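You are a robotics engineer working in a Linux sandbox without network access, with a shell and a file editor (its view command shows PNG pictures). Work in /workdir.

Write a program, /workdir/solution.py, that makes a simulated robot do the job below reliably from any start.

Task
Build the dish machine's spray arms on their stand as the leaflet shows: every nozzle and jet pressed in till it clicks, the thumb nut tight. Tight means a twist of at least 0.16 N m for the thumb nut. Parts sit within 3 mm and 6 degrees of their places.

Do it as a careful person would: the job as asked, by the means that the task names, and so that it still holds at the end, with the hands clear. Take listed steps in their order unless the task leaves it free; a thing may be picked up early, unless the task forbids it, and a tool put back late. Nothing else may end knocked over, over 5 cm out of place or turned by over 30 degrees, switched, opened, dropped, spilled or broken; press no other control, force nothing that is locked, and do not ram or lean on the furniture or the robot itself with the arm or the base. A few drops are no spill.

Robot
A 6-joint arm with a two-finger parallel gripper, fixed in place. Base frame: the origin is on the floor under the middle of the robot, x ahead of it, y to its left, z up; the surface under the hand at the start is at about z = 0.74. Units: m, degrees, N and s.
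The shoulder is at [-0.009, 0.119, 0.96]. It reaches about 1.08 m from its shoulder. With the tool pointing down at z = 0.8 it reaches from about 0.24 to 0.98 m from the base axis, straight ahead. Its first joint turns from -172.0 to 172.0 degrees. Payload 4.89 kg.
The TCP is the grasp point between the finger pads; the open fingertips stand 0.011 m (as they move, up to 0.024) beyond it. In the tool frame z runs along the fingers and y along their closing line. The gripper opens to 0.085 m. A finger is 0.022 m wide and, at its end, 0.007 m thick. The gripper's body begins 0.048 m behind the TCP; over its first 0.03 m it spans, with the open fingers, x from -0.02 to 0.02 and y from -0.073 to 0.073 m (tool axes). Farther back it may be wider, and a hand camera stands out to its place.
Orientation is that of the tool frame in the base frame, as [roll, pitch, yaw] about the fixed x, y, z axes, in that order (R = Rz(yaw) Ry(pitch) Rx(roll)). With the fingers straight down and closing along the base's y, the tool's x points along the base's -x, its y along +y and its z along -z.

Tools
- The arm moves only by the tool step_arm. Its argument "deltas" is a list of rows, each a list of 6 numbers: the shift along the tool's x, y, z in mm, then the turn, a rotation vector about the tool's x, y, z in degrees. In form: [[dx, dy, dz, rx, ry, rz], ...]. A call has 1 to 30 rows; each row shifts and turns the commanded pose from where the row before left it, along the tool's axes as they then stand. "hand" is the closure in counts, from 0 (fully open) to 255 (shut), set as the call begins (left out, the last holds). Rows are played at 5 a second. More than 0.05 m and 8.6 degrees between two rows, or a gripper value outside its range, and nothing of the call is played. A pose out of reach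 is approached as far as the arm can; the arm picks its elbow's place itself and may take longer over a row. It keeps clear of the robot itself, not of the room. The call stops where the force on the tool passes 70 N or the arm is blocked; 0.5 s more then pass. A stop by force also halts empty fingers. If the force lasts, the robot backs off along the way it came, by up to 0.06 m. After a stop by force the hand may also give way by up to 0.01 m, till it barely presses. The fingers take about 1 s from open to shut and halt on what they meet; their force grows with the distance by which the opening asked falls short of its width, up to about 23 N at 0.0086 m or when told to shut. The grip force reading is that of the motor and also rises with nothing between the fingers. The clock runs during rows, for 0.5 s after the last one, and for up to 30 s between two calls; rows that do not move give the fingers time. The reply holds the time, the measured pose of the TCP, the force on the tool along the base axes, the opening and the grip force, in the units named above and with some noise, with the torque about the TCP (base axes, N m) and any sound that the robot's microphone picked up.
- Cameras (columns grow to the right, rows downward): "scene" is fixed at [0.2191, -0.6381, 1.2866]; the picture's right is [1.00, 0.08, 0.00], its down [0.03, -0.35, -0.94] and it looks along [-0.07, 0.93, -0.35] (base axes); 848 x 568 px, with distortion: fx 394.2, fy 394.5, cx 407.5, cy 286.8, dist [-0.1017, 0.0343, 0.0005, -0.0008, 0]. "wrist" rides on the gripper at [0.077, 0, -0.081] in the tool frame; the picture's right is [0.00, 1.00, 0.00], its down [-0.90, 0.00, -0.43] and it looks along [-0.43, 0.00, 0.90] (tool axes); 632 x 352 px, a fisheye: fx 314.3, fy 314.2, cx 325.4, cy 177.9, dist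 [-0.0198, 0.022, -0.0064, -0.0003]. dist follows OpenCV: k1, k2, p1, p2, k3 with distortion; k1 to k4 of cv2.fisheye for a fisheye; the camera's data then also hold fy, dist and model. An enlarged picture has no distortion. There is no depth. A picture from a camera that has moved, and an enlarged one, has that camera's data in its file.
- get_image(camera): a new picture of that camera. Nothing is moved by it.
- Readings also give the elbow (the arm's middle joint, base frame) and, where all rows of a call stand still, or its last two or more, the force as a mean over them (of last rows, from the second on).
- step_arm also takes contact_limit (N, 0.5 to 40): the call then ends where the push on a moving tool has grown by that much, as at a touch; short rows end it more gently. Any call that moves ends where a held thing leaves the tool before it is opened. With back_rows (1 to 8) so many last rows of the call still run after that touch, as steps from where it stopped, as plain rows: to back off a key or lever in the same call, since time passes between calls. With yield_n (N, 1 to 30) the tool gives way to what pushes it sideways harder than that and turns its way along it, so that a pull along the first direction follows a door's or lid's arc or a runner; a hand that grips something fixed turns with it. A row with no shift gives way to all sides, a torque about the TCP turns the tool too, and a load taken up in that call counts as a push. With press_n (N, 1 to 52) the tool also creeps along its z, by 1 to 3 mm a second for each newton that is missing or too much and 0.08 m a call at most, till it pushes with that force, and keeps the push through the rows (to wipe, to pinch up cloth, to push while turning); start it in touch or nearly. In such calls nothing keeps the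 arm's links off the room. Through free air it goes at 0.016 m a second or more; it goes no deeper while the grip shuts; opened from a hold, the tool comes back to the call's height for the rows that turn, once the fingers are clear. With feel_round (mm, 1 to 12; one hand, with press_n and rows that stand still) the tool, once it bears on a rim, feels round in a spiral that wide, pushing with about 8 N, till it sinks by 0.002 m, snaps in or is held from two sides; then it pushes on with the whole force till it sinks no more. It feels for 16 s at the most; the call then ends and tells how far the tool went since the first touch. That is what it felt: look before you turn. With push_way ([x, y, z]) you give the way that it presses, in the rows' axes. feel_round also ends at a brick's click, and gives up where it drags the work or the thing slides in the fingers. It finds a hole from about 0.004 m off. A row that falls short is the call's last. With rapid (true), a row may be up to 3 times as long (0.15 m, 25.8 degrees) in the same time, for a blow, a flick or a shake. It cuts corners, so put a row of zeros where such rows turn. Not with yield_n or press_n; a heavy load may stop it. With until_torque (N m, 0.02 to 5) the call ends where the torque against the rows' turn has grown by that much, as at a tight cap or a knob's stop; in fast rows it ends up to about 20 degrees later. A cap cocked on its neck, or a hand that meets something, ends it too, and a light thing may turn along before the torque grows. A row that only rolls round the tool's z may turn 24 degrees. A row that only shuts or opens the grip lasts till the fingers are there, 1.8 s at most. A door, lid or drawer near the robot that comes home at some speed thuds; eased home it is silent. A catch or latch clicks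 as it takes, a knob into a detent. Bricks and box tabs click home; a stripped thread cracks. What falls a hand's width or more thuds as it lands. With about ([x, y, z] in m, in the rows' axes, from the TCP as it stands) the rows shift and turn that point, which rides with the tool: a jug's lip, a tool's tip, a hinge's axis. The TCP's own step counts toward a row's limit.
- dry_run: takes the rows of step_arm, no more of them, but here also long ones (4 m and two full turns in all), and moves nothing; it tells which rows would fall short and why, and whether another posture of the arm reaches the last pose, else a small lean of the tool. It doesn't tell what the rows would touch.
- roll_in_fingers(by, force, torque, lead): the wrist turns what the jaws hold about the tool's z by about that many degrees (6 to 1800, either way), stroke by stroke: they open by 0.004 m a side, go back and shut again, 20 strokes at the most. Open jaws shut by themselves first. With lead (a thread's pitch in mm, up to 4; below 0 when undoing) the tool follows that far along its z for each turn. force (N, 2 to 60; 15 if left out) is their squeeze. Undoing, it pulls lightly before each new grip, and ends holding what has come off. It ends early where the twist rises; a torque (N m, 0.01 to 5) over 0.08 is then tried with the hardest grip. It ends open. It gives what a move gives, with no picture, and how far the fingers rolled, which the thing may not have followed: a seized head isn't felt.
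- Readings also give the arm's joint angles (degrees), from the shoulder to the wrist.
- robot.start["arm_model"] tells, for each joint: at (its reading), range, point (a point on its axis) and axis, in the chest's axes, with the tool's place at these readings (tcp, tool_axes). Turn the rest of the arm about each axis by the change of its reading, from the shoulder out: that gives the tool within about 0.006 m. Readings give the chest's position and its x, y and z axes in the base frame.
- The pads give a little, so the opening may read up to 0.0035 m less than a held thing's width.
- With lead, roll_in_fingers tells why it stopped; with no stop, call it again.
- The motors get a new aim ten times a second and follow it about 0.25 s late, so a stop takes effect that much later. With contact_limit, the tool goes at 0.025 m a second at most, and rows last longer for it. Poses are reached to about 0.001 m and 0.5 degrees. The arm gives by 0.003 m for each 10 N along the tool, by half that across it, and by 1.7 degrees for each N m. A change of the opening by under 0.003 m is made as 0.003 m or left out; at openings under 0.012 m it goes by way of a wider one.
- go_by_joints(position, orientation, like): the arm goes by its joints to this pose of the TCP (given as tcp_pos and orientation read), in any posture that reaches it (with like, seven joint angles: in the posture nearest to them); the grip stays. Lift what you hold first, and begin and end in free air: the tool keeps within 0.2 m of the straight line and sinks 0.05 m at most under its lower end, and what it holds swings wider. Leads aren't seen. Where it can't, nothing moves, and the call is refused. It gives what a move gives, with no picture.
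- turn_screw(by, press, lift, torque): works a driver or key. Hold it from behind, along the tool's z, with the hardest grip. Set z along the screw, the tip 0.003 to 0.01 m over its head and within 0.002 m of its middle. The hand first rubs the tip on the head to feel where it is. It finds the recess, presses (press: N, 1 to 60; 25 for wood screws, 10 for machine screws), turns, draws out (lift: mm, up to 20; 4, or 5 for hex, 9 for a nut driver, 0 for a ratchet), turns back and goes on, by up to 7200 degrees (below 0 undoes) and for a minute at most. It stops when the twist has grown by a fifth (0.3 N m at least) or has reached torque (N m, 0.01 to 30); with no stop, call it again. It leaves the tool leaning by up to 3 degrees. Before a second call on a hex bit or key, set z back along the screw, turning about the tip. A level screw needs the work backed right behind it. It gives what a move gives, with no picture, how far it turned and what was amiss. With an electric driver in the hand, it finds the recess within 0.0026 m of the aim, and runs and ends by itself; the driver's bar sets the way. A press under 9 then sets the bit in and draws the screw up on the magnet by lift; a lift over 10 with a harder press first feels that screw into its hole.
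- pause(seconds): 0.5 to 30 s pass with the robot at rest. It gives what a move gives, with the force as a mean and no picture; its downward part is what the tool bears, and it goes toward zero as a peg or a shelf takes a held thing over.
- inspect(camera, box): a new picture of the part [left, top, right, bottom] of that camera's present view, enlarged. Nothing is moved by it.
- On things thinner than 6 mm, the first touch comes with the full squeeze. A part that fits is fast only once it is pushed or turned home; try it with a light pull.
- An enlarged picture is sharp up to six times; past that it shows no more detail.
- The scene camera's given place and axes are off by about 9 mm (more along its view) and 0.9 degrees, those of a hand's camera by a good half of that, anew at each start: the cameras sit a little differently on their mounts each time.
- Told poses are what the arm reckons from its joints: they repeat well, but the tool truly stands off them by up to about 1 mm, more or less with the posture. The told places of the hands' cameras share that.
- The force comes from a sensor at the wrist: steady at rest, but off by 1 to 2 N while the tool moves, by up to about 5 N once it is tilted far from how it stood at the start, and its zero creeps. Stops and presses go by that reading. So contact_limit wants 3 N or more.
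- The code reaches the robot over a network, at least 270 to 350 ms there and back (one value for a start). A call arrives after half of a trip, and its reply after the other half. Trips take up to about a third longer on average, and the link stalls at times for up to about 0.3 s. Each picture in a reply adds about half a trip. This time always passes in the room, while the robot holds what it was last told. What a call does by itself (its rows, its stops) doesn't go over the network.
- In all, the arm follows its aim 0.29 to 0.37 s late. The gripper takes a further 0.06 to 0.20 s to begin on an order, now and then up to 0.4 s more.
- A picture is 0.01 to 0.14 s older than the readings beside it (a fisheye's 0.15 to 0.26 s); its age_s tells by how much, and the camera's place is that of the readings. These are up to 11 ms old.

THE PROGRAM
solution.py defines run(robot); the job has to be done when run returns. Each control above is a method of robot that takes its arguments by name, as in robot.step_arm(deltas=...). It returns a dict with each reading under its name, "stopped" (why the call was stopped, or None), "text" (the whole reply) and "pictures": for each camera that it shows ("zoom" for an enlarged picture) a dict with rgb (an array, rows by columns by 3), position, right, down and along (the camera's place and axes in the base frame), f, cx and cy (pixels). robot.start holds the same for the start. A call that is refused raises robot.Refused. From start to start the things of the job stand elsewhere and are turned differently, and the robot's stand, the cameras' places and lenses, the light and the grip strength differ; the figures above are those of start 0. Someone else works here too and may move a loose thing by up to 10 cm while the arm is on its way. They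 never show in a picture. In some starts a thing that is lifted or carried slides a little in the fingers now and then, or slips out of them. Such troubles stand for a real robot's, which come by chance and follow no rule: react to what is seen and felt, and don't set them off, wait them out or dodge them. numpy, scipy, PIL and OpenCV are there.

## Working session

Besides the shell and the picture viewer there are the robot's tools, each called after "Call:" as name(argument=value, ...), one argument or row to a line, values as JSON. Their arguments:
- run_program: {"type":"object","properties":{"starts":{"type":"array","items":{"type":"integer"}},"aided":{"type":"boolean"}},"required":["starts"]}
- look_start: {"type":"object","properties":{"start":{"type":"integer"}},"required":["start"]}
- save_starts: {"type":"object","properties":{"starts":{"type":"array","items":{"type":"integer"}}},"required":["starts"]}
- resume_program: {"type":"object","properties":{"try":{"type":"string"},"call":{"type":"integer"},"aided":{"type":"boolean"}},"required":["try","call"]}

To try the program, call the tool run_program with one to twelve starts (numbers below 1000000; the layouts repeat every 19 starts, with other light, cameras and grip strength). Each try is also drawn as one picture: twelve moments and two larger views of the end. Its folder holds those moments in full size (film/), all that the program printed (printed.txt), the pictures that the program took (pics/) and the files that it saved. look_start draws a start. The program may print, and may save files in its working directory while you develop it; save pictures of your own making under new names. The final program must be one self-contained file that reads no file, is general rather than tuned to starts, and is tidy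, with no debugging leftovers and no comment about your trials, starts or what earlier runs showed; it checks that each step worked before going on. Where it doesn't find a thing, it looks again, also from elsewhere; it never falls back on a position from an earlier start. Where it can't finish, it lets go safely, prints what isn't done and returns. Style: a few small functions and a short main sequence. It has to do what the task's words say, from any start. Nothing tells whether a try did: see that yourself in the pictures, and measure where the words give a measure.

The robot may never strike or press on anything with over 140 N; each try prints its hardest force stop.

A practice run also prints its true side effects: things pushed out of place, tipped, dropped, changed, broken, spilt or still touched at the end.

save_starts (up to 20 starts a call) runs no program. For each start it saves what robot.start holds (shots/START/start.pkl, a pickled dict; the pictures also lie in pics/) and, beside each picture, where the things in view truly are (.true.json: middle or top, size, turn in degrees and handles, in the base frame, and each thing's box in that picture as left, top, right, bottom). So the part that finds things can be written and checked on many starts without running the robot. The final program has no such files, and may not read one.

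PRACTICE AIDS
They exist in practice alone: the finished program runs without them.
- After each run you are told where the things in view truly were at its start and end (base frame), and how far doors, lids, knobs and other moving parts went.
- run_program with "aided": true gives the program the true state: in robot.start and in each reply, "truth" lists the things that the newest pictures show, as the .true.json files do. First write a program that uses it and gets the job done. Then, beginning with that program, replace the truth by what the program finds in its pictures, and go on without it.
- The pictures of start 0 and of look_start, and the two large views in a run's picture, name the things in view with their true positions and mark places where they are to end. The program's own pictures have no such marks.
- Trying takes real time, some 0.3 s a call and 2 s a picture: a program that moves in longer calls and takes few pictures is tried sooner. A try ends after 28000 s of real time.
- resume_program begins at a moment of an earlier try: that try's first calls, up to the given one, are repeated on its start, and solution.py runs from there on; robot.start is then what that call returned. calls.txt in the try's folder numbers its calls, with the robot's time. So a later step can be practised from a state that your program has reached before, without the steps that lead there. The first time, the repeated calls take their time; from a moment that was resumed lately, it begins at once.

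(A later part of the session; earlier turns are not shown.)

Call:
run_program(
  starts=[0,2,4,7,8,11,12,14,15,17],
)

```text
start 0: the program ran to its end; ended at 294 s after 122 calls; force stops 0; side effects: none; picture: runs/037_start0/film.png
truly, at the start (base frame, m): wash arm middle [0.582, 0.525, 0.751], turned -16.0 degrees; rinse arm middle [0.269, 0.591, 0.748], turned -135.0 degrees; thrust bearing middle [0.547, 0.293, 0.748], turned 2.0 degrees; spacer sleeve middle [0.813, 0.435, 0.757], turned 3.0 degrees; top washer middle [0.587, 0.135, 0.744], turned -27.0 degrees; wash nozzle middle [0.742, 0.285, 0.75], turned 115.0 degrees; wash nozzle middle [0.788, -0.046, 0.75], turned 56.0 degrees; wash nozzle middle [0.83, 0.009, 0.75], turned 51.0 degrees; wash nozzle middle [0.903, 0.276, 0.75], turned -95.0 degrees; wash nozzle middle [0.64, 0.152, 0.75], turned -23.0 degrees; wash nozzle middle [0.756, 0.245, 0.75], turned -70.0 degrees; rinse jet middle [0.723, 0.03, 0.756], turned 62.0 degrees; rinse jet middle [0.704, 0.355, 0.748], turned -150.0 degrees; rinse jet middle [0.849, 0.082, 0.756], turned 56.0 degrees; rinse jet middle [0.812, 0.133, 0.756], turned -140.0 degrees; thumb nut middle [0.919, 0.017, 0.749], turned -94.0 degrees
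truly, at the end (base frame, m): wash arm middle [0.582, 0.525, 0.751], turned -16.0 degrees; rinse arm middle [0.269, 0.591, 0.748], turned -135.0 degrees; thrust bearing middle [0.547, 0.293, 0.748], turned 2.0 degrees; spacer sleeve middle [0.647, 0.288, 0.759], turned 152.0 degrees; top washer middle [0.587, 0.135, 0.744], turned -27.0 degrees; wash nozzle middle [0.742, 0.285, 0.75], turned 115.0 degrees; wash nozzle middle [0.788, -0.046, 0.75], turned 56.0 degrees; wash nozzle middle [0.83, 0.009, 0.75], turned 51.0 degrees; wash nozzle middle [0.903, 0.276, 0.75], turned -95.0 degrees; wash nozzle middle [0.64, 0.152, 0.75], turned -23.0 degrees; wash nozzle middle [0.756, 0.245, 0.75], turned -70.0 degrees; rinse jet middle [0.723, 0.03, 0.756], turned 62.0 degrees; rinse jet middle [0.704, 0.355, 0.748], turned -150.0 degrees; rinse jet middle [0.849, 0.082, 0.756], turned 56.0 degrees; rinse jet middle [0.812, 0.133, 0.756], turned -140.0 degrees; thumb nut middle [0.88, -0.059, 0.749], turned -93.0 degrees
put spacer sleeve at stand [-103.9    7.1    6. ] base [648.4 289.9 747.2]
done 0 troubles 1 | Stopped, as the pictures are taken. Not done: thrust bearing, wash arm, wash nozzle, spacer sleeve, rinse arm, rinse jet, top washer, thumb nut.

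start 2: the program ran to its end; ended at 349 s after 145 calls; force stops 0; side effects: none; picture: runs/037_start2/film.png
truly, at the start (base frame, m): wash arm middle [0.445, 0.454, 0.751], turned -21.0 degrees; rinse arm middle [0.222, 0.583, 0.748], turned 70.0 degrees; thrust bearing middle [0.548, 0.039, 0.745], turned 5.0 degrees; spacer sleeve middle [0.838, -0.109, 0.753], turned -138.0 degrees; top washer middle [0.467, 0.081, 0.744], turned -61.0 degrees; wash nozzle middle [0.978, 0.06, 0.75], turned 156.0 degrees; wash nozzle middle [0.646, -0.19, 0.75], turned -157.0 degrees; wash nozzle middle [0.637, 0.072, 0.75], turned 58.0 degrees; wash nozzle middle [0.953, -0.001, 0.75], turned 153.0 degrees; wash nozzle middle [0.54, -0.087, 0.75], turned 11.0 degrees; wash nozzle middle [0.72, -0.079, 0.75], turned -88.0 degrees; rinse jet middle [0.679, 0.308, 0.748], turned 39.0 degrees; rinse jet middle [0.903, -0.028, 0.748], turned -32.0 degrees; rinse jet middle [0.585, 0.132, 0.754], turned -124.0 degrees; rinse jet middle [0.526, -0.048, 0.748], turned 109.0 degrees; thumb nut middle [0.683, -0.002, 0.757], turned 128.0 degrees
truly, at the end (base frame, m): wash arm middle [0.445, 0.454, 0.751], turned -21.0 degrees; rinse arm middle [0.222, 0.583, 0.748], turned 70.0 degrees; thrust bearing middle [0.548, 0.039, 0.745], turned 5.0 degrees; spacer sleeve middle [0.509, 0.272, 0.758], turned 114.0 degrees; top washer middle [0.467, 0.081, 0.744], turned -61.0 degrees; wash nozzle middle [0.978, 0.06, 0.75], turned 156.0 degrees; wash nozzle middle [0.646, -0.19, 0.75], turned -157.0 degrees; wash nozzle middle [0.637, 0.072, 0.75], turned 58.0 degrees; wash nozzle middle [0.953, -0.001, 0.75], turned 153.0 degrees; wash nozzle middle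 [0.54, -0.087, 0.75], turned 11.0 degrees; wash nozzle middle [0.72, -0.079, 0.75], turned -88.0 degrees; rinse jet middle [0.679, 0.308, 0.748], turned 39.0 degrees; rinse jet middle [0.903, -0.028, 0.748], turned -32.0 degrees; rinse jet middle [0.585, 0.132, 0.754], turned -124.0 degrees; rinse jet middle [0.526, -0.048, 0.748], turned 109.0 degrees; thumb nut middle [0.614, 0.184, 0.749], turned 73.0 degrees
put thumb nut at stand [-88.2 -24.6   6. ] base [588.9 181.8 747. ]
put spacer sleeve at stand [ 27.6 -28.4   8. ] base [509.6 266.3 749. ]
done 0 troubles 0 | Stopped, as the pictures are taken. Not done: thrust bearing, wash arm, wash nozzle, spacer sleeve, rinse arm, rinse jet, top washer, thumb nut.

start 4: the program ran to its end; ended at 338 s after 140 calls; force stops 0; side effects: none; picture: runs/037_start4/film.png
truly, at the start (base frame, m): wash arm middle [0.332, 0.485, 0.751], turned 45.0 degrees; rinse arm middle [0.204, 0.607, 0.748], turned 92.0 degrees; thrust bearing middle [0.407, 0.209, 0.752], turned 74.0 degrees; spacer sleeve middle [0.668, 0.277, 0.757], turned -87.0 degrees; top washer middle [0.562, -0.085, 0.744], turned -67.0 degrees; wash nozzle middle [0.627, -0.031, 0.758], turned -14.0 degrees; wash nozzle middle [0.559, 0.285, 0.75], turned 167.0 degrees; wash nozzle middle [0.753, 0.217, 0.753], turned 57.0 degrees; wash nozzle middle [0.41, 0.057, 0.75], turned 1.0 degrees; wash nozzle middle [0.819, 0.191, 0.75], turned 24.0 degrees; wash nozzle middle [0.664, -0.006, 0.758], turned -85.0 degrees; rinse jet middle [0.484, 0.349, 0.748], turned 172.0 degrees; rinse jet middle [0.675, 0.205, 0.748], turned -95.0 degrees; rinse jet middle [0.842, 0.113, 0.748], turned -115.0 degrees; rinse jet middle [0.494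, -0.014, 0.748], turned -179.0 degrees; thumb nut middle [0.736, -0.1, 0.749], turned -130.0 degrees
truly, at the end (base frame, m): wash arm middle [0.332, 0.485, 0.751], turned 45.0 degrees; rinse arm middle [0.204, 0.607, 0.748], turned 92.0 degrees; thrust bearing middle [0.407, 0.209, 0.752], turned 74.0 degrees; spacer sleeve middle [0.565, 0.176, 0.759], turned -9.0 degrees; top washer middle [0.562, -0.085, 0.744], turned -67.0 degrees; wash nozzle middle [0.626, -0.034, 0.758], turned -104.0 degrees; wash nozzle middle [0.559, 0.285, 0.75], turned 167.0 degrees; wash nozzle middle [0.753, 0.217, 0.753], turned 57.0 degrees; wash nozzle middle [0.41, 0.057, 0.75], turned 1.0 degrees; wash nozzle middle [0.819, 0.191, 0.75], turned 24.0 degrees; wash nozzle middle [0.667, -0.006, 0.758], turned 4.0 degrees; rinse jet middle [0.484, 0.349, 0.748], turned 172.0 degrees; rinse jet middle [0.675, 0.205, 0.748], turned -95.0 degrees; rinse jet middle [0.842, 0.113, 0.748], turned -115.0 degrees; rinse jet middle [0.494, -0.014, 0.748], turned -179.0 degrees; thumb nut middle [0.646, 0.14, 0.753], turned -119.0 degrees
put thumb nut at stand [-213.1  -35.3    8.1] base [650.2 134.8 749.6]
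put spacer sleeve at stand [-126.8   -7.9    6. ] base [569.9 176.6 747.5]
done 0 troubles 0 | Stopped, as the pictures are taken. Not done: thrust bearing, wash arm, wash nozzle, spacer sleeve, rinse arm, rinse jet, top washer, thumb nut.

start 7: the program ran to its end; ended at 356 s after 142 calls; force stops 0; side effects: none; picture: runs/037_start7/film.png
truly, at the start (base frame, m): wash arm middle [0.322, 0.208, 0.751], turned 124.0 degrees; rinse arm middle [0.283, 0.516, 0.748], turned 100.0 degrees; thrust bearing middle [0.454, 0.035, 0.745], turned 115.0 degrees; spacer sleeve middle [0.658, 0.207, 0.757], turned -19.0 degrees; top washer middle [0.712, 0.123, 0.744], turned 108.0 degrees; wash nozzle middle [0.83, 0.001, 0.758], turned -80.0 degrees; wash nozzle middle [0.774, 0.226, 0.75], turned -180.0 degrees; wash nozzle middle [0.62, 0.131, 0.756], turned 124.0 degrees; wash nozzle middle [0.679, 0.03, 0.75], turned -128.0 degrees; wash nozzle middle [0.568, -0.094, 0.75], turned 140.0 degrees; wash nozzle middle [0.566, 0.004, 0.75], turned -140.0 degrees; rinse jet middle [0.735, 0.212, 0.748], turned 1.0 degrees; rinse jet middle [0.864, 0.113, 0.749], turned 11.0 degrees; rinse jet middle [0.585, 0.064, 0.748], turned 57.0 degrees; rinse jet middle [0.833, -0.138, 0.748], turned -71.0 degrees; thumb nut middle [0.739, -0.232, 0.749], turned 108.0 degrees
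truly, at the end (base frame, m): wash arm middle [0.322, 0.208, 0.751], turned 124.0 degrees; rinse arm middle [0.283, 0.516, 0.748], turned 100.0 degrees; thrust bearing middle [0.454, 0.035, 0.745], turned 115.0 degrees; spacer sleeve middle [0.496, 0.198, 0.757], turned -148.0 degrees; top washer middle [0.712, 0.123, 0.744], turned 108.0 degrees; wash nozzle middle [0.83, 0.001, 0.758], turned -80.0 degrees; wash nozzle middle [0.774, 0.226, 0.75], turned -180.0 degrees; wash nozzle middle [0.62, 0.131, 0.756], turned 124.0 degrees; wash nozzle middle [0.679, 0.03, 0.75], turned -128.0 degrees; wash nozzle middle [0.568, -0.094, 0.75], turned 140.0 degrees; wash nozzle middle [0.566, 0.004, 0.75], turned -140.0 degrees; rinse jet middle [0.735, 0.212, 0.748], turned 1.0 degrees; rinse jet middle [0.864, 0.113, 0.749], turned 11.0 degrees; rinse jet middle [0.585, 0.064, 0.748], turned 57.0 degrees; rinse jet middle [0.833, -0.138, 0.748], turned -71.0 degrees; thumb nut middle [0.609, 0.22, 0.752], turned -101.0 degrees
put thumb nut at stand [-22.2 -65.4   6. ] base [607.  221.5 747.1]
put spacer sleeve at stand [31.9 23.9  8. ] base [505.7 196.3 749.1]
done 0 troubles 0 | Stopped, as the pictures are taken. Not done: thrust bearing, wash arm, wash nozzle, spacer sleeve, rinse arm, rinse jet, top washer, thumb nut.

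start 8: the program ran to its end; ended at 334 s after 136 calls; force stops 0; side effects: none; picture: runs/037_start8/film.png
truly, at the start (base frame, m): wash arm middle [0.434, 0.435, 0.751], turned -178.0 degrees; rinse arm middle [0.286, 0.656, 0.748], turned 83.0 degrees; thrust bearing middle [0.593, 0.029, 0.745], turned 136.0 degrees; spacer sleeve middle [0.528, 0.059, 0.757], turned -167.0 degrees; top washer middle [0.691, 0.397, 0.744], turned -96.0 degrees; wash nozzle middle [0.724, -0.131, 0.75], turned 73.0 degrees; wash nozzle middle [0.717, 0.341, 0.75], turned -26.0 degrees; wash nozzle middle [0.801, -0.103, 0.75], turned 157.0 degrees; wash nozzle middle [0.465, 0.141, 0.75], turned 1.0 degrees; wash nozzle middle [0.749, 0.159, 0.75], turned -175.0 degrees; wash nozzle middle [0.641, -0.107, 0.75], turned 95.0 degrees; rinse jet middle [0.518, 0.141, 0.748], turned 31.0 degrees; rinse jet middle [0.55, 0.125, 0.748], turned -150.0 degrees; rinse jet middle [0.588, -0.039, 0.748], turned 13.0 degrees; rinse jet middle [0.639, 0.104, 0.748], turned 0.0 degrees; thumb nut middle [0.811, 0.237, 0.749], turned 169.0 degrees
truly, at the end (base frame, m): wash arm middle [0.434, 0.435, 0.751], turned -178.0 degrees; rinse arm middle [0.286, 0.656, 0.748], turned 83.0 degrees; thrust bearing middle [0.593, 0.029, 0.745], turned 136.0 degrees; spacer sleeve middle [0.611, 0.205, 0.759], turned -50.0 degrees; top washer middle [0.691, 0.397, 0.744], turned -96.0 degrees; wash nozzle middle [0.724, -0.131, 0.75], turned 73.0 degrees; wash nozzle middle [0.717, 0.341, 0.75], turned -26.0 degrees; wash nozzle middle [0.801, -0.103, 0.75], turned 157.0 degrees; wash nozzle middle [0.465, 0.141, 0.75], turned 1.0 degrees; wash nozzle middle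 [0.749, 0.159, 0.75], turned -175.0 degrees; wash nozzle middle [0.641, -0.107, 0.75], turned 95.0 degrees; rinse jet middle [0.518, 0.141, 0.748], turned 31.0 degrees; rinse jet middle [0.55, 0.125, 0.748], turned -150.0 degrees; rinse jet middle [0.588, -0.039, 0.748], turned 13.0 degrees; rinse jet middle [0.639, 0.104, 0.748], turned 0.0 degrees; thumb nut middle [0.587, 0.339, 0.752], turned -118.0 degrees
put thumb nut at stand [ 21.1 -83.7   6. ] base [587.8 336.  746.5]
put spacer sleeve at stand [-88.   -5.5   6. ] base [609.8 203.6 746.5]
done 0 troubles 0 | Stopped, as the pictures are taken. Not done: thrust bearing, wash arm, wash nozzle, spacer sleeve, rinse arm, rinse jet, top washer, thumb nut.

start 11: the program ran to its end; ended at 282 s after 115 calls; force stops 0; side effects: none; picture: runs/037_start11/film.png
truly, at the start (base frame, m): wash arm middle [0.43, 0.357, 0.751], turned -109.0 degrees; rinse arm middle [0.269, 0.581, 0.748], turned -22.0 degrees; thrust bearing middle [0.786, -0.144, 0.749], turned 151.0 degrees; spacer sleeve middle [0.785, 0.238, 0.757], turned -33.0 degrees; top washer middle [0.536, 0.222, 0.75], turned 67.0 degrees; wash nozzle middle [0.633, 0.079, 0.75], turned 28.0 degrees; wash nozzle middle [0.902, -0.047, 0.75], turned 1.0 degrees; wash nozzle middle [0.583, 0.279, 0.75], turned -153.0 degrees; wash nozzle middle [0.766, 0.128, 0.75], turned -25.0 degrees; wash nozzle middle [0.96, 0.007, 0.75], turned -170.0 degrees; wash nozzle middle [0.651, -0.103, 0.75], turned -19.0 degrees; rinse jet middle [0.937, 0.056, 0.756], turned -40.0 degrees; rinse jet middle [0.582, 0.042, 0.748], turned 123.0 degrees; rinse jet middle [0.722, -0.002, 0.756], turned -179.0 degrees; rinse jet middle [0.745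, 0.215, 0.748], turned -20.0 degrees; thumb nut middle [0.708, -0.169, 0.749], turned -127.0 degrees
truly, at the end (base frame, m): wash arm middle [0.43, 0.357, 0.751], turned -109.0 degrees; rinse arm middle [0.269, 0.581, 0.748], turned -22.0 degrees; thrust bearing middle [0.786, -0.144, 0.749], turned 151.0 degrees; spacer sleeve middle [0.509, 0.298, 0.759], turned 149.0 degrees; top washer middle [0.536, 0.222, 0.75], turned 67.0 degrees; wash nozzle middle [0.633, 0.079, 0.75], turned 28.0 degrees; wash nozzle middle [0.902, -0.047, 0.75], turned 1.0 degrees; wash nozzle middle [0.583, 0.279, 0.75], turned -153.0 degrees; wash nozzle middle [0.766, 0.128, 0.75], turned -25.0 degrees; wash nozzle middle [0.96, 0.007, 0.75], turned -170.0 degrees; wash nozzle middle [0.651, -0.103, 0.75], turned -19.0 degrees; rinse jet middle [0.937, 0.056, 0.756], turned -40.0 degrees; rinse jet middle [0.582, 0.042, 0.748], turned 123.0 degrees; rinse jet middle [0.722, -0.002, 0.756], turned -179.0 degrees; rinse jet middle [0.745, 0.215, 0.748], turned -20.0 degrees; thumb nut middle [0.78, -0.217, 0.749], turned -128.0 degrees
put spacer sleeve at stand [102.7   0.6   6. ] base [506.2 298.5 746.9]
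done 0 troubles 1 | Stopped, as the pictures are taken. Not done: thrust bearing, wash arm, wash nozzle, spacer sleeve, rinse arm, rinse jet, top washer, thumb nut.

start 12: the program ran to its end; ended at 340 s after 138 calls; force stops 0; side effects: none; picture: runs/037_start12/film.png
truly, at the start (base frame, m): wash arm middle [0.486, 0.425, 0.751], turned 42.0 degrees; rinse arm middle [0.51, 0.599, 0.748], turned -116.0 degrees; thrust bearing middle [0.729, -0.132, 0.745], turned -77.0 degrees; spacer sleeve middle [0.776, 0.168, 0.757], turned -57.0 degrees; top washer middle [0.837, 0.251, 0.744], turned 157.0 degrees; wash nozzle middle [1.003, 0.107, 0.75], turned 179.0 degrees; wash nozzle middle [0.88, -0.08, 0.75], turned 111.0 degrees; wash nozzle middle [0.659, -0.07, 0.75], turned 8.0 degrees; wash nozzle middle [1.016, 0.029, 0.75], turned -68.0 degrees; wash nozzle middle [0.863, -0.038, 0.758], turned 11.0 degrees; wash nozzle middle [0.59, 0.139, 0.75], turned 101.0 degrees; rinse jet middle [0.852, -0.136, 0.748], turned 83.0 degrees; rinse jet middle [0.749, 0.273, 0.748], turned -138.0 degrees; rinse jet middle [0.904, 0.227, 0.748], turned 94.0 degrees; rinse jet middle [0.602, -0.015, 0.748], turned 99.0 degrees; thumb nut middle [0.657, 0.104, 0.749], turned -103.0 degrees
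truly, at the end (base frame, m): wash arm middle [0.486, 0.425, 0.751], turned 42.0 degrees; rinse arm middle [0.51, 0.599, 0.748], turned -116.0 degrees; thrust bearing middle [0.729, -0.132, 0.745], turned -77.0 degrees; spacer sleeve middle [0.581, 0.315, 0.759], turned 166.0 degrees; top washer middle [0.837, 0.251, 0.744], turned 157.0 degrees; wash nozzle middle [1.003, 0.107, 0.75], turned 179.0 degrees; wash nozzle middle [0.88, -0.08, 0.75], turned 111.0 degrees; wash nozzle middle [0.659, -0.07, 0.75], turned 8.0 degrees; wash nozzle middle [1.016, 0.029, 0.75], turned -68.0 degrees; wash nozzle middle [0.863, -0.038, 0.758], turned 11.0 degrees; wash nozzle middle [0.59, 0.139, 0.75], turned 101.0 degrees; rinse jet middle [0.852, -0.136, 0.748], turned 83.0 degrees; rinse jet middle [0.749, 0.273, 0.748], turned -138.0 degrees; rinse jet middle [0.904, 0.227, 0.748], turned 94.0 degrees; rinse jet middle [0.602, -0.015, 0.748], turned 99.0 degrees; thumb nut middle [0.544, 0.262, 0.749], turned -159.0 degrees
put thumb nut at stand [61.4 23.2  6. ] base [556.5 288.9 747.7]
put spacer sleeve at stand [ 62.7 -14.2   6. ] base [582.  316.2 747.7]
done 0 troubles 0 | Stopped, as the pictures are taken. Not done: thrust bearing, wash arm, wash nozzle, spacer sleeve, rinse arm, rinse jet, top washer, thumb nut.

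start 14: the program ran to its end; ended at 353 s after 141 calls; force stops 0; side effects: none; picture: runs/037_start14/film.png
truly, at the start (base frame, m): wash arm middle [0.378, 0.577, 0.751], turned -149.0 degrees; rinse arm middle [0.259, 0.676, 0.748], turned -136.0 degrees; thrust bearing middle [0.601, 0.469, 0.752], turned 136.0 degrees; spacer sleeve middle [0.605, 0.247, 0.757], turned -93.0 degrees; top washer middle [0.433, 0.278, 0.744], turned 52.0 degrees; wash nozzle middle [0.721, 0.275, 0.75], turned -171.0 degrees; wash nozzle middle [0.66, 0.398, 0.75], turned 112.0 degrees; wash nozzle middle [0.727, 0.19, 0.758], turned 105.0 degrees; wash nozzle middle [0.892, 0.152, 0.75], turned 58.0 degrees; wash nozzle middle [0.582, 0.122, 0.75], turned -77.0 degrees; wash nozzle middle [0.695, -0.009, 0.75], turned 32.0 degrees; rinse jet middle [0.644, 0.009, 0.748], turned -139.0 degrees; rinse jet middle [0.555, 0.273, 0.748], turned 33.0 degrees; rinse jet middle [0.738, 0.383, 0.748], turned 65.0 degrees; rinse jet middle [0.61, 0.331, 0.754], turned 133.0 degrees; thumb nut middle [0.957, 0.351, 0.749], turned -159.0 degrees
truly, at the end (base frame, m): wash arm middle [0.378, 0.577, 0.751], turned -149.0 degrees; rinse arm middle [0.259, 0.676, 0.748], turned -136.0 degrees; thrust bearing middle [0.601, 0.469, 0.752], turned 136.0 degrees; spacer sleeve middle [0.497, 0.39, 0.757], turned 63.0 degrees; top washer middle [0.433, 0.278, 0.744], turned 52.0 degrees; wash nozzle middle [0.721, 0.275, 0.75], turned -171.0 degrees; wash nozzle middle [0.66, 0.398, 0.75], turned 112.0 degrees; wash nozzle middle [0.727, 0.19, 0.758], turned 105.0 degrees; wash nozzle middle [0.892, 0.152, 0.75], turned 58.0 degrees; wash nozzle middle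 [0.582, 0.122, 0.75], turned -77.0 degrees; wash nozzle middle [0.695, -0.009, 0.75], turned 32.0 degrees; rinse jet middle [0.644, 0.009, 0.748], turned -139.0 degrees; rinse jet middle [0.555, 0.273, 0.748], turned 33.0 degrees; rinse jet middle [0.738, 0.383, 0.748], turned 65.0 degrees; rinse jet middle [0.61, 0.331, 0.754], turned 133.0 degrees; thumb nut middle [0.48, 0.51, 0.752], turned -126.0 degrees
put thumb nut at stand [120.  -25.5   6. ] base [478.1 506.5 747. ]
put spacer sleeve at stand [15.5 43.4  8. ] base [503.3 383.9 749. ]
done 0 troubles 0 | Stopped, as the pictures are taken. Not done: thrust bearing, wash arm, wash nozzle, spacer sleeve, rinse arm, rinse jet, top washer, thumb nut.

start 15: the program ran to its end; ended at 341 s after 144 calls; force stops 0; side effects: none; picture: runs/037_start15/film.png
truly, at the start (base frame, m): wash arm middle [0.639, 0.358, 0.751], turned 115.0 degrees; rinse arm middle [0.243, 0.577, 0.748], turned 14.0 degrees; thrust bearing middle [0.616, -0.079, 0.745], turned -10.0 degrees; spacer sleeve middle [0.573, -0.019, 0.757], turned -170.0 degrees; top washer middle [0.38, 0.246, 0.744], turned 150.0 degrees; wash nozzle middle [0.793, -0.014, 0.75], turned -33.0 degrees; wash nozzle middle [0.805, -0.061, 0.75], turned -25.0 degrees; wash nozzle middle [0.846, 0.078, 0.758], turned 44.0 degrees; wash nozzle middle [0.577, 0.06, 0.75], turned 46.0 degrees; wash nozzle middle [0.542, 0.142, 0.75], turned -66.0 degrees; wash nozzle middle [0.897, 0.201, 0.75], turned -99.0 degrees; rinse jet middle [0.913, 0.082, 0.748], turned -11.0 degrees; rinse jet middle [0.541, 0.25, 0.754], turned 27.0 degrees; rinse jet middle [0.912, 0.159, 0.748], turned -101.0 degrees; rinse jet middle [0.506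, 0.161, 0.748], turned -28.0 degrees; thumb nut middle [0.714, 0.065, 0.757], turned -51.0 degrees
truly, at the end (base frame, m): wash arm middle [0.639, 0.358, 0.751], turned 115.0 degrees; rinse arm middle [0.243, 0.577, 0.748], turned 14.0 degrees; thrust bearing middle [0.616, -0.079, 0.745], turned -10.0 degrees; spacer sleeve middle [0.453, 0.368, 0.759], turned -171.0 degrees; top washer middle [0.38, 0.246, 0.744], turned 150.0 degrees; wash nozzle middle [0.793, -0.014, 0.75], turned -33.0 degrees; wash nozzle middle [0.805, -0.061, 0.75], turned -25.0 degrees; wash nozzle middle [0.846, 0.078, 0.758], turned 44.0 degrees; wash nozzle middle [0.577, 0.06, 0.75], turned 46.0 degrees; wash nozzle middle [0.542, 0.142, 0.75], turned -66.0 degrees; wash nozzle middle [0.897, 0.201, 0.75], turned -99.0 degrees; rinse jet middle [0.913, 0.082, 0.748], turned -11.0 degrees; rinse jet middle [0.541, 0.25, 0.754], turned 27.0 degrees; rinse jet middle [0.912, 0.159, 0.748], turned -101.0 degrees; rinse jet middle [0.506, 0.161, 0.748], turned -28.0 degrees; thumb nut middle [0.573, 0.192, 0.753], turned 4.0 degrees
put thumb nut at stand [-117.5   23.4    6. ] base [575.8 197.3 747. ]
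put spacer sleeve at stand [93.1 -8.4  6. ] base [449.8 369.1 747. ]
done 0 troubles 0 | Stopped, as the pictures are taken. Not done: thrust bearing, wash arm, wash nozzle, spacer sleeve, rinse arm, rinse jet, top washer, thumb nut.

start 17: the program ran to its end; ended at 352 s after 142 calls; force stops 0; side effects: none; picture: runs/037_start17/film.png
truly, at the start (base frame, m): wash arm middle [0.398, 0.387, 0.751], turned 37.0 degrees; rinse arm middle [0.285, 0.456, 0.748], turned -153.0 degrees; thrust bearing middle [0.614, 0.095, 0.745], turned 168.0 degrees; spacer sleeve middle [1.029, -0.01, 0.757], turned -18.0 degrees; top washer middle [0.94, 0.025, 0.752], turned -126.0 degrees; wash nozzle middle [0.477, 0.23, 0.75], turned -25.0 degrees; wash nozzle middle [0.927, -0.063, 0.75], turned -60.0 degrees; wash nozzle middle [0.622, -0.005, 0.75], turned -44.0 degrees; wash nozzle middle [0.579, 0.329, 0.75], turned -61.0 degrees; wash nozzle middle [0.73, 0.065, 0.75], turned -138.0 degrees; wash nozzle middle [0.87, 0.204, 0.75], turned -75.0 degrees; rinse jet middle [0.684, 0.077, 0.748], turned -113.0 degrees; rinse jet middle [0.897, 0.124, 0.748], turned -137.0 degrees; rinse jet middle [0.757, 0.205, 0.748], turned 37.0 degrees; rinse jet middle [0.739, 0.13, 0.748], turned 143.0 degrees; thumb nut middle [0.578, 0.043, 0.749], turned -110.0 degrees
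truly, at the end (base frame, m): wash arm middle [0.398, 0.387, 0.751], turned 37.0 degrees; rinse arm middle [0.285, 0.456, 0.748], turned -153.0 degrees; thrust bearing middle [0.614, 0.095, 0.745], turned 168.0 degrees; spacer sleeve middle [0.525, 0.163, 0.758], turned 55.0 degrees; top washer middle [0.94, 0.025, 0.752], turned -126.0 degrees; wash nozzle middle [0.477, 0.23, 0.75], turned -25.0 degrees; wash nozzle middle [0.927, -0.063, 0.75], turned -60.0 degrees; wash nozzle middle [0.622, -0.005, 0.75], turned -44.0 degrees; wash nozzle middle [0.579, 0.329, 0.75], turned -61.0 degrees; wash nozzle middle [0.73, 0.065, 0.75], turned -138.0 degrees; wash nozzle middle [0.87, 0.204, 0.75], turned -75.0 degrees; rinse jet middle [0.684, 0.077, 0.748], turned -113.0 degrees; rinse jet middle [0.897, 0.124, 0.748], turned -137.0 degrees; rinse jet middle [0.757, 0.205, 0.748], turned 37.0 degrees; rinse jet middle [0.739, 0.13, 0.748], turned 143.0 degrees; thumb nut middle [0.61, 0.29, 0.752], turned -71.0 degrees
put thumb nut at stand [ 19.5 -65.9   6. ] base [612.4 286.9 747. ]
put spacer sleeve at stand [-6.7 79.8  6. ] base [528.  165.2 747. ]
done 0 troubles 0 | Stopped, as the pictures are taken. Not done: thrust bearing, wash arm, wash nozzle, spacer sleeve, rinse arm, rinse jet, top washer, thumb nut.
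```

```bash
cd /workdir && wc -l dev/src/*.py && cat dev/build.sh
```

```text
  136 dev/src/00_head.py
  202 dev/src/10_shapes.py
  233 dev/src/20_vision.py
  179 dev/src/30_detect.py
  188 dev/src/35_bench.py
  158 dev/src/40_arm.py
  101 dev/src/50_plan.py
  206 dev/src/55_grip.py
  237 dev/src/60_job.py
  395 dev/src/70_handle.py
 2035 total
#!/bin/bash
# build.sh [tail.py ...] : solution.py = src + tails ; dev/lib.py = src
cd /workdir; cat dev/src/*.py > dev/lib.py; cat dev/lib.py "$@" > solution.py; python3 -m py_compile solution.py
```

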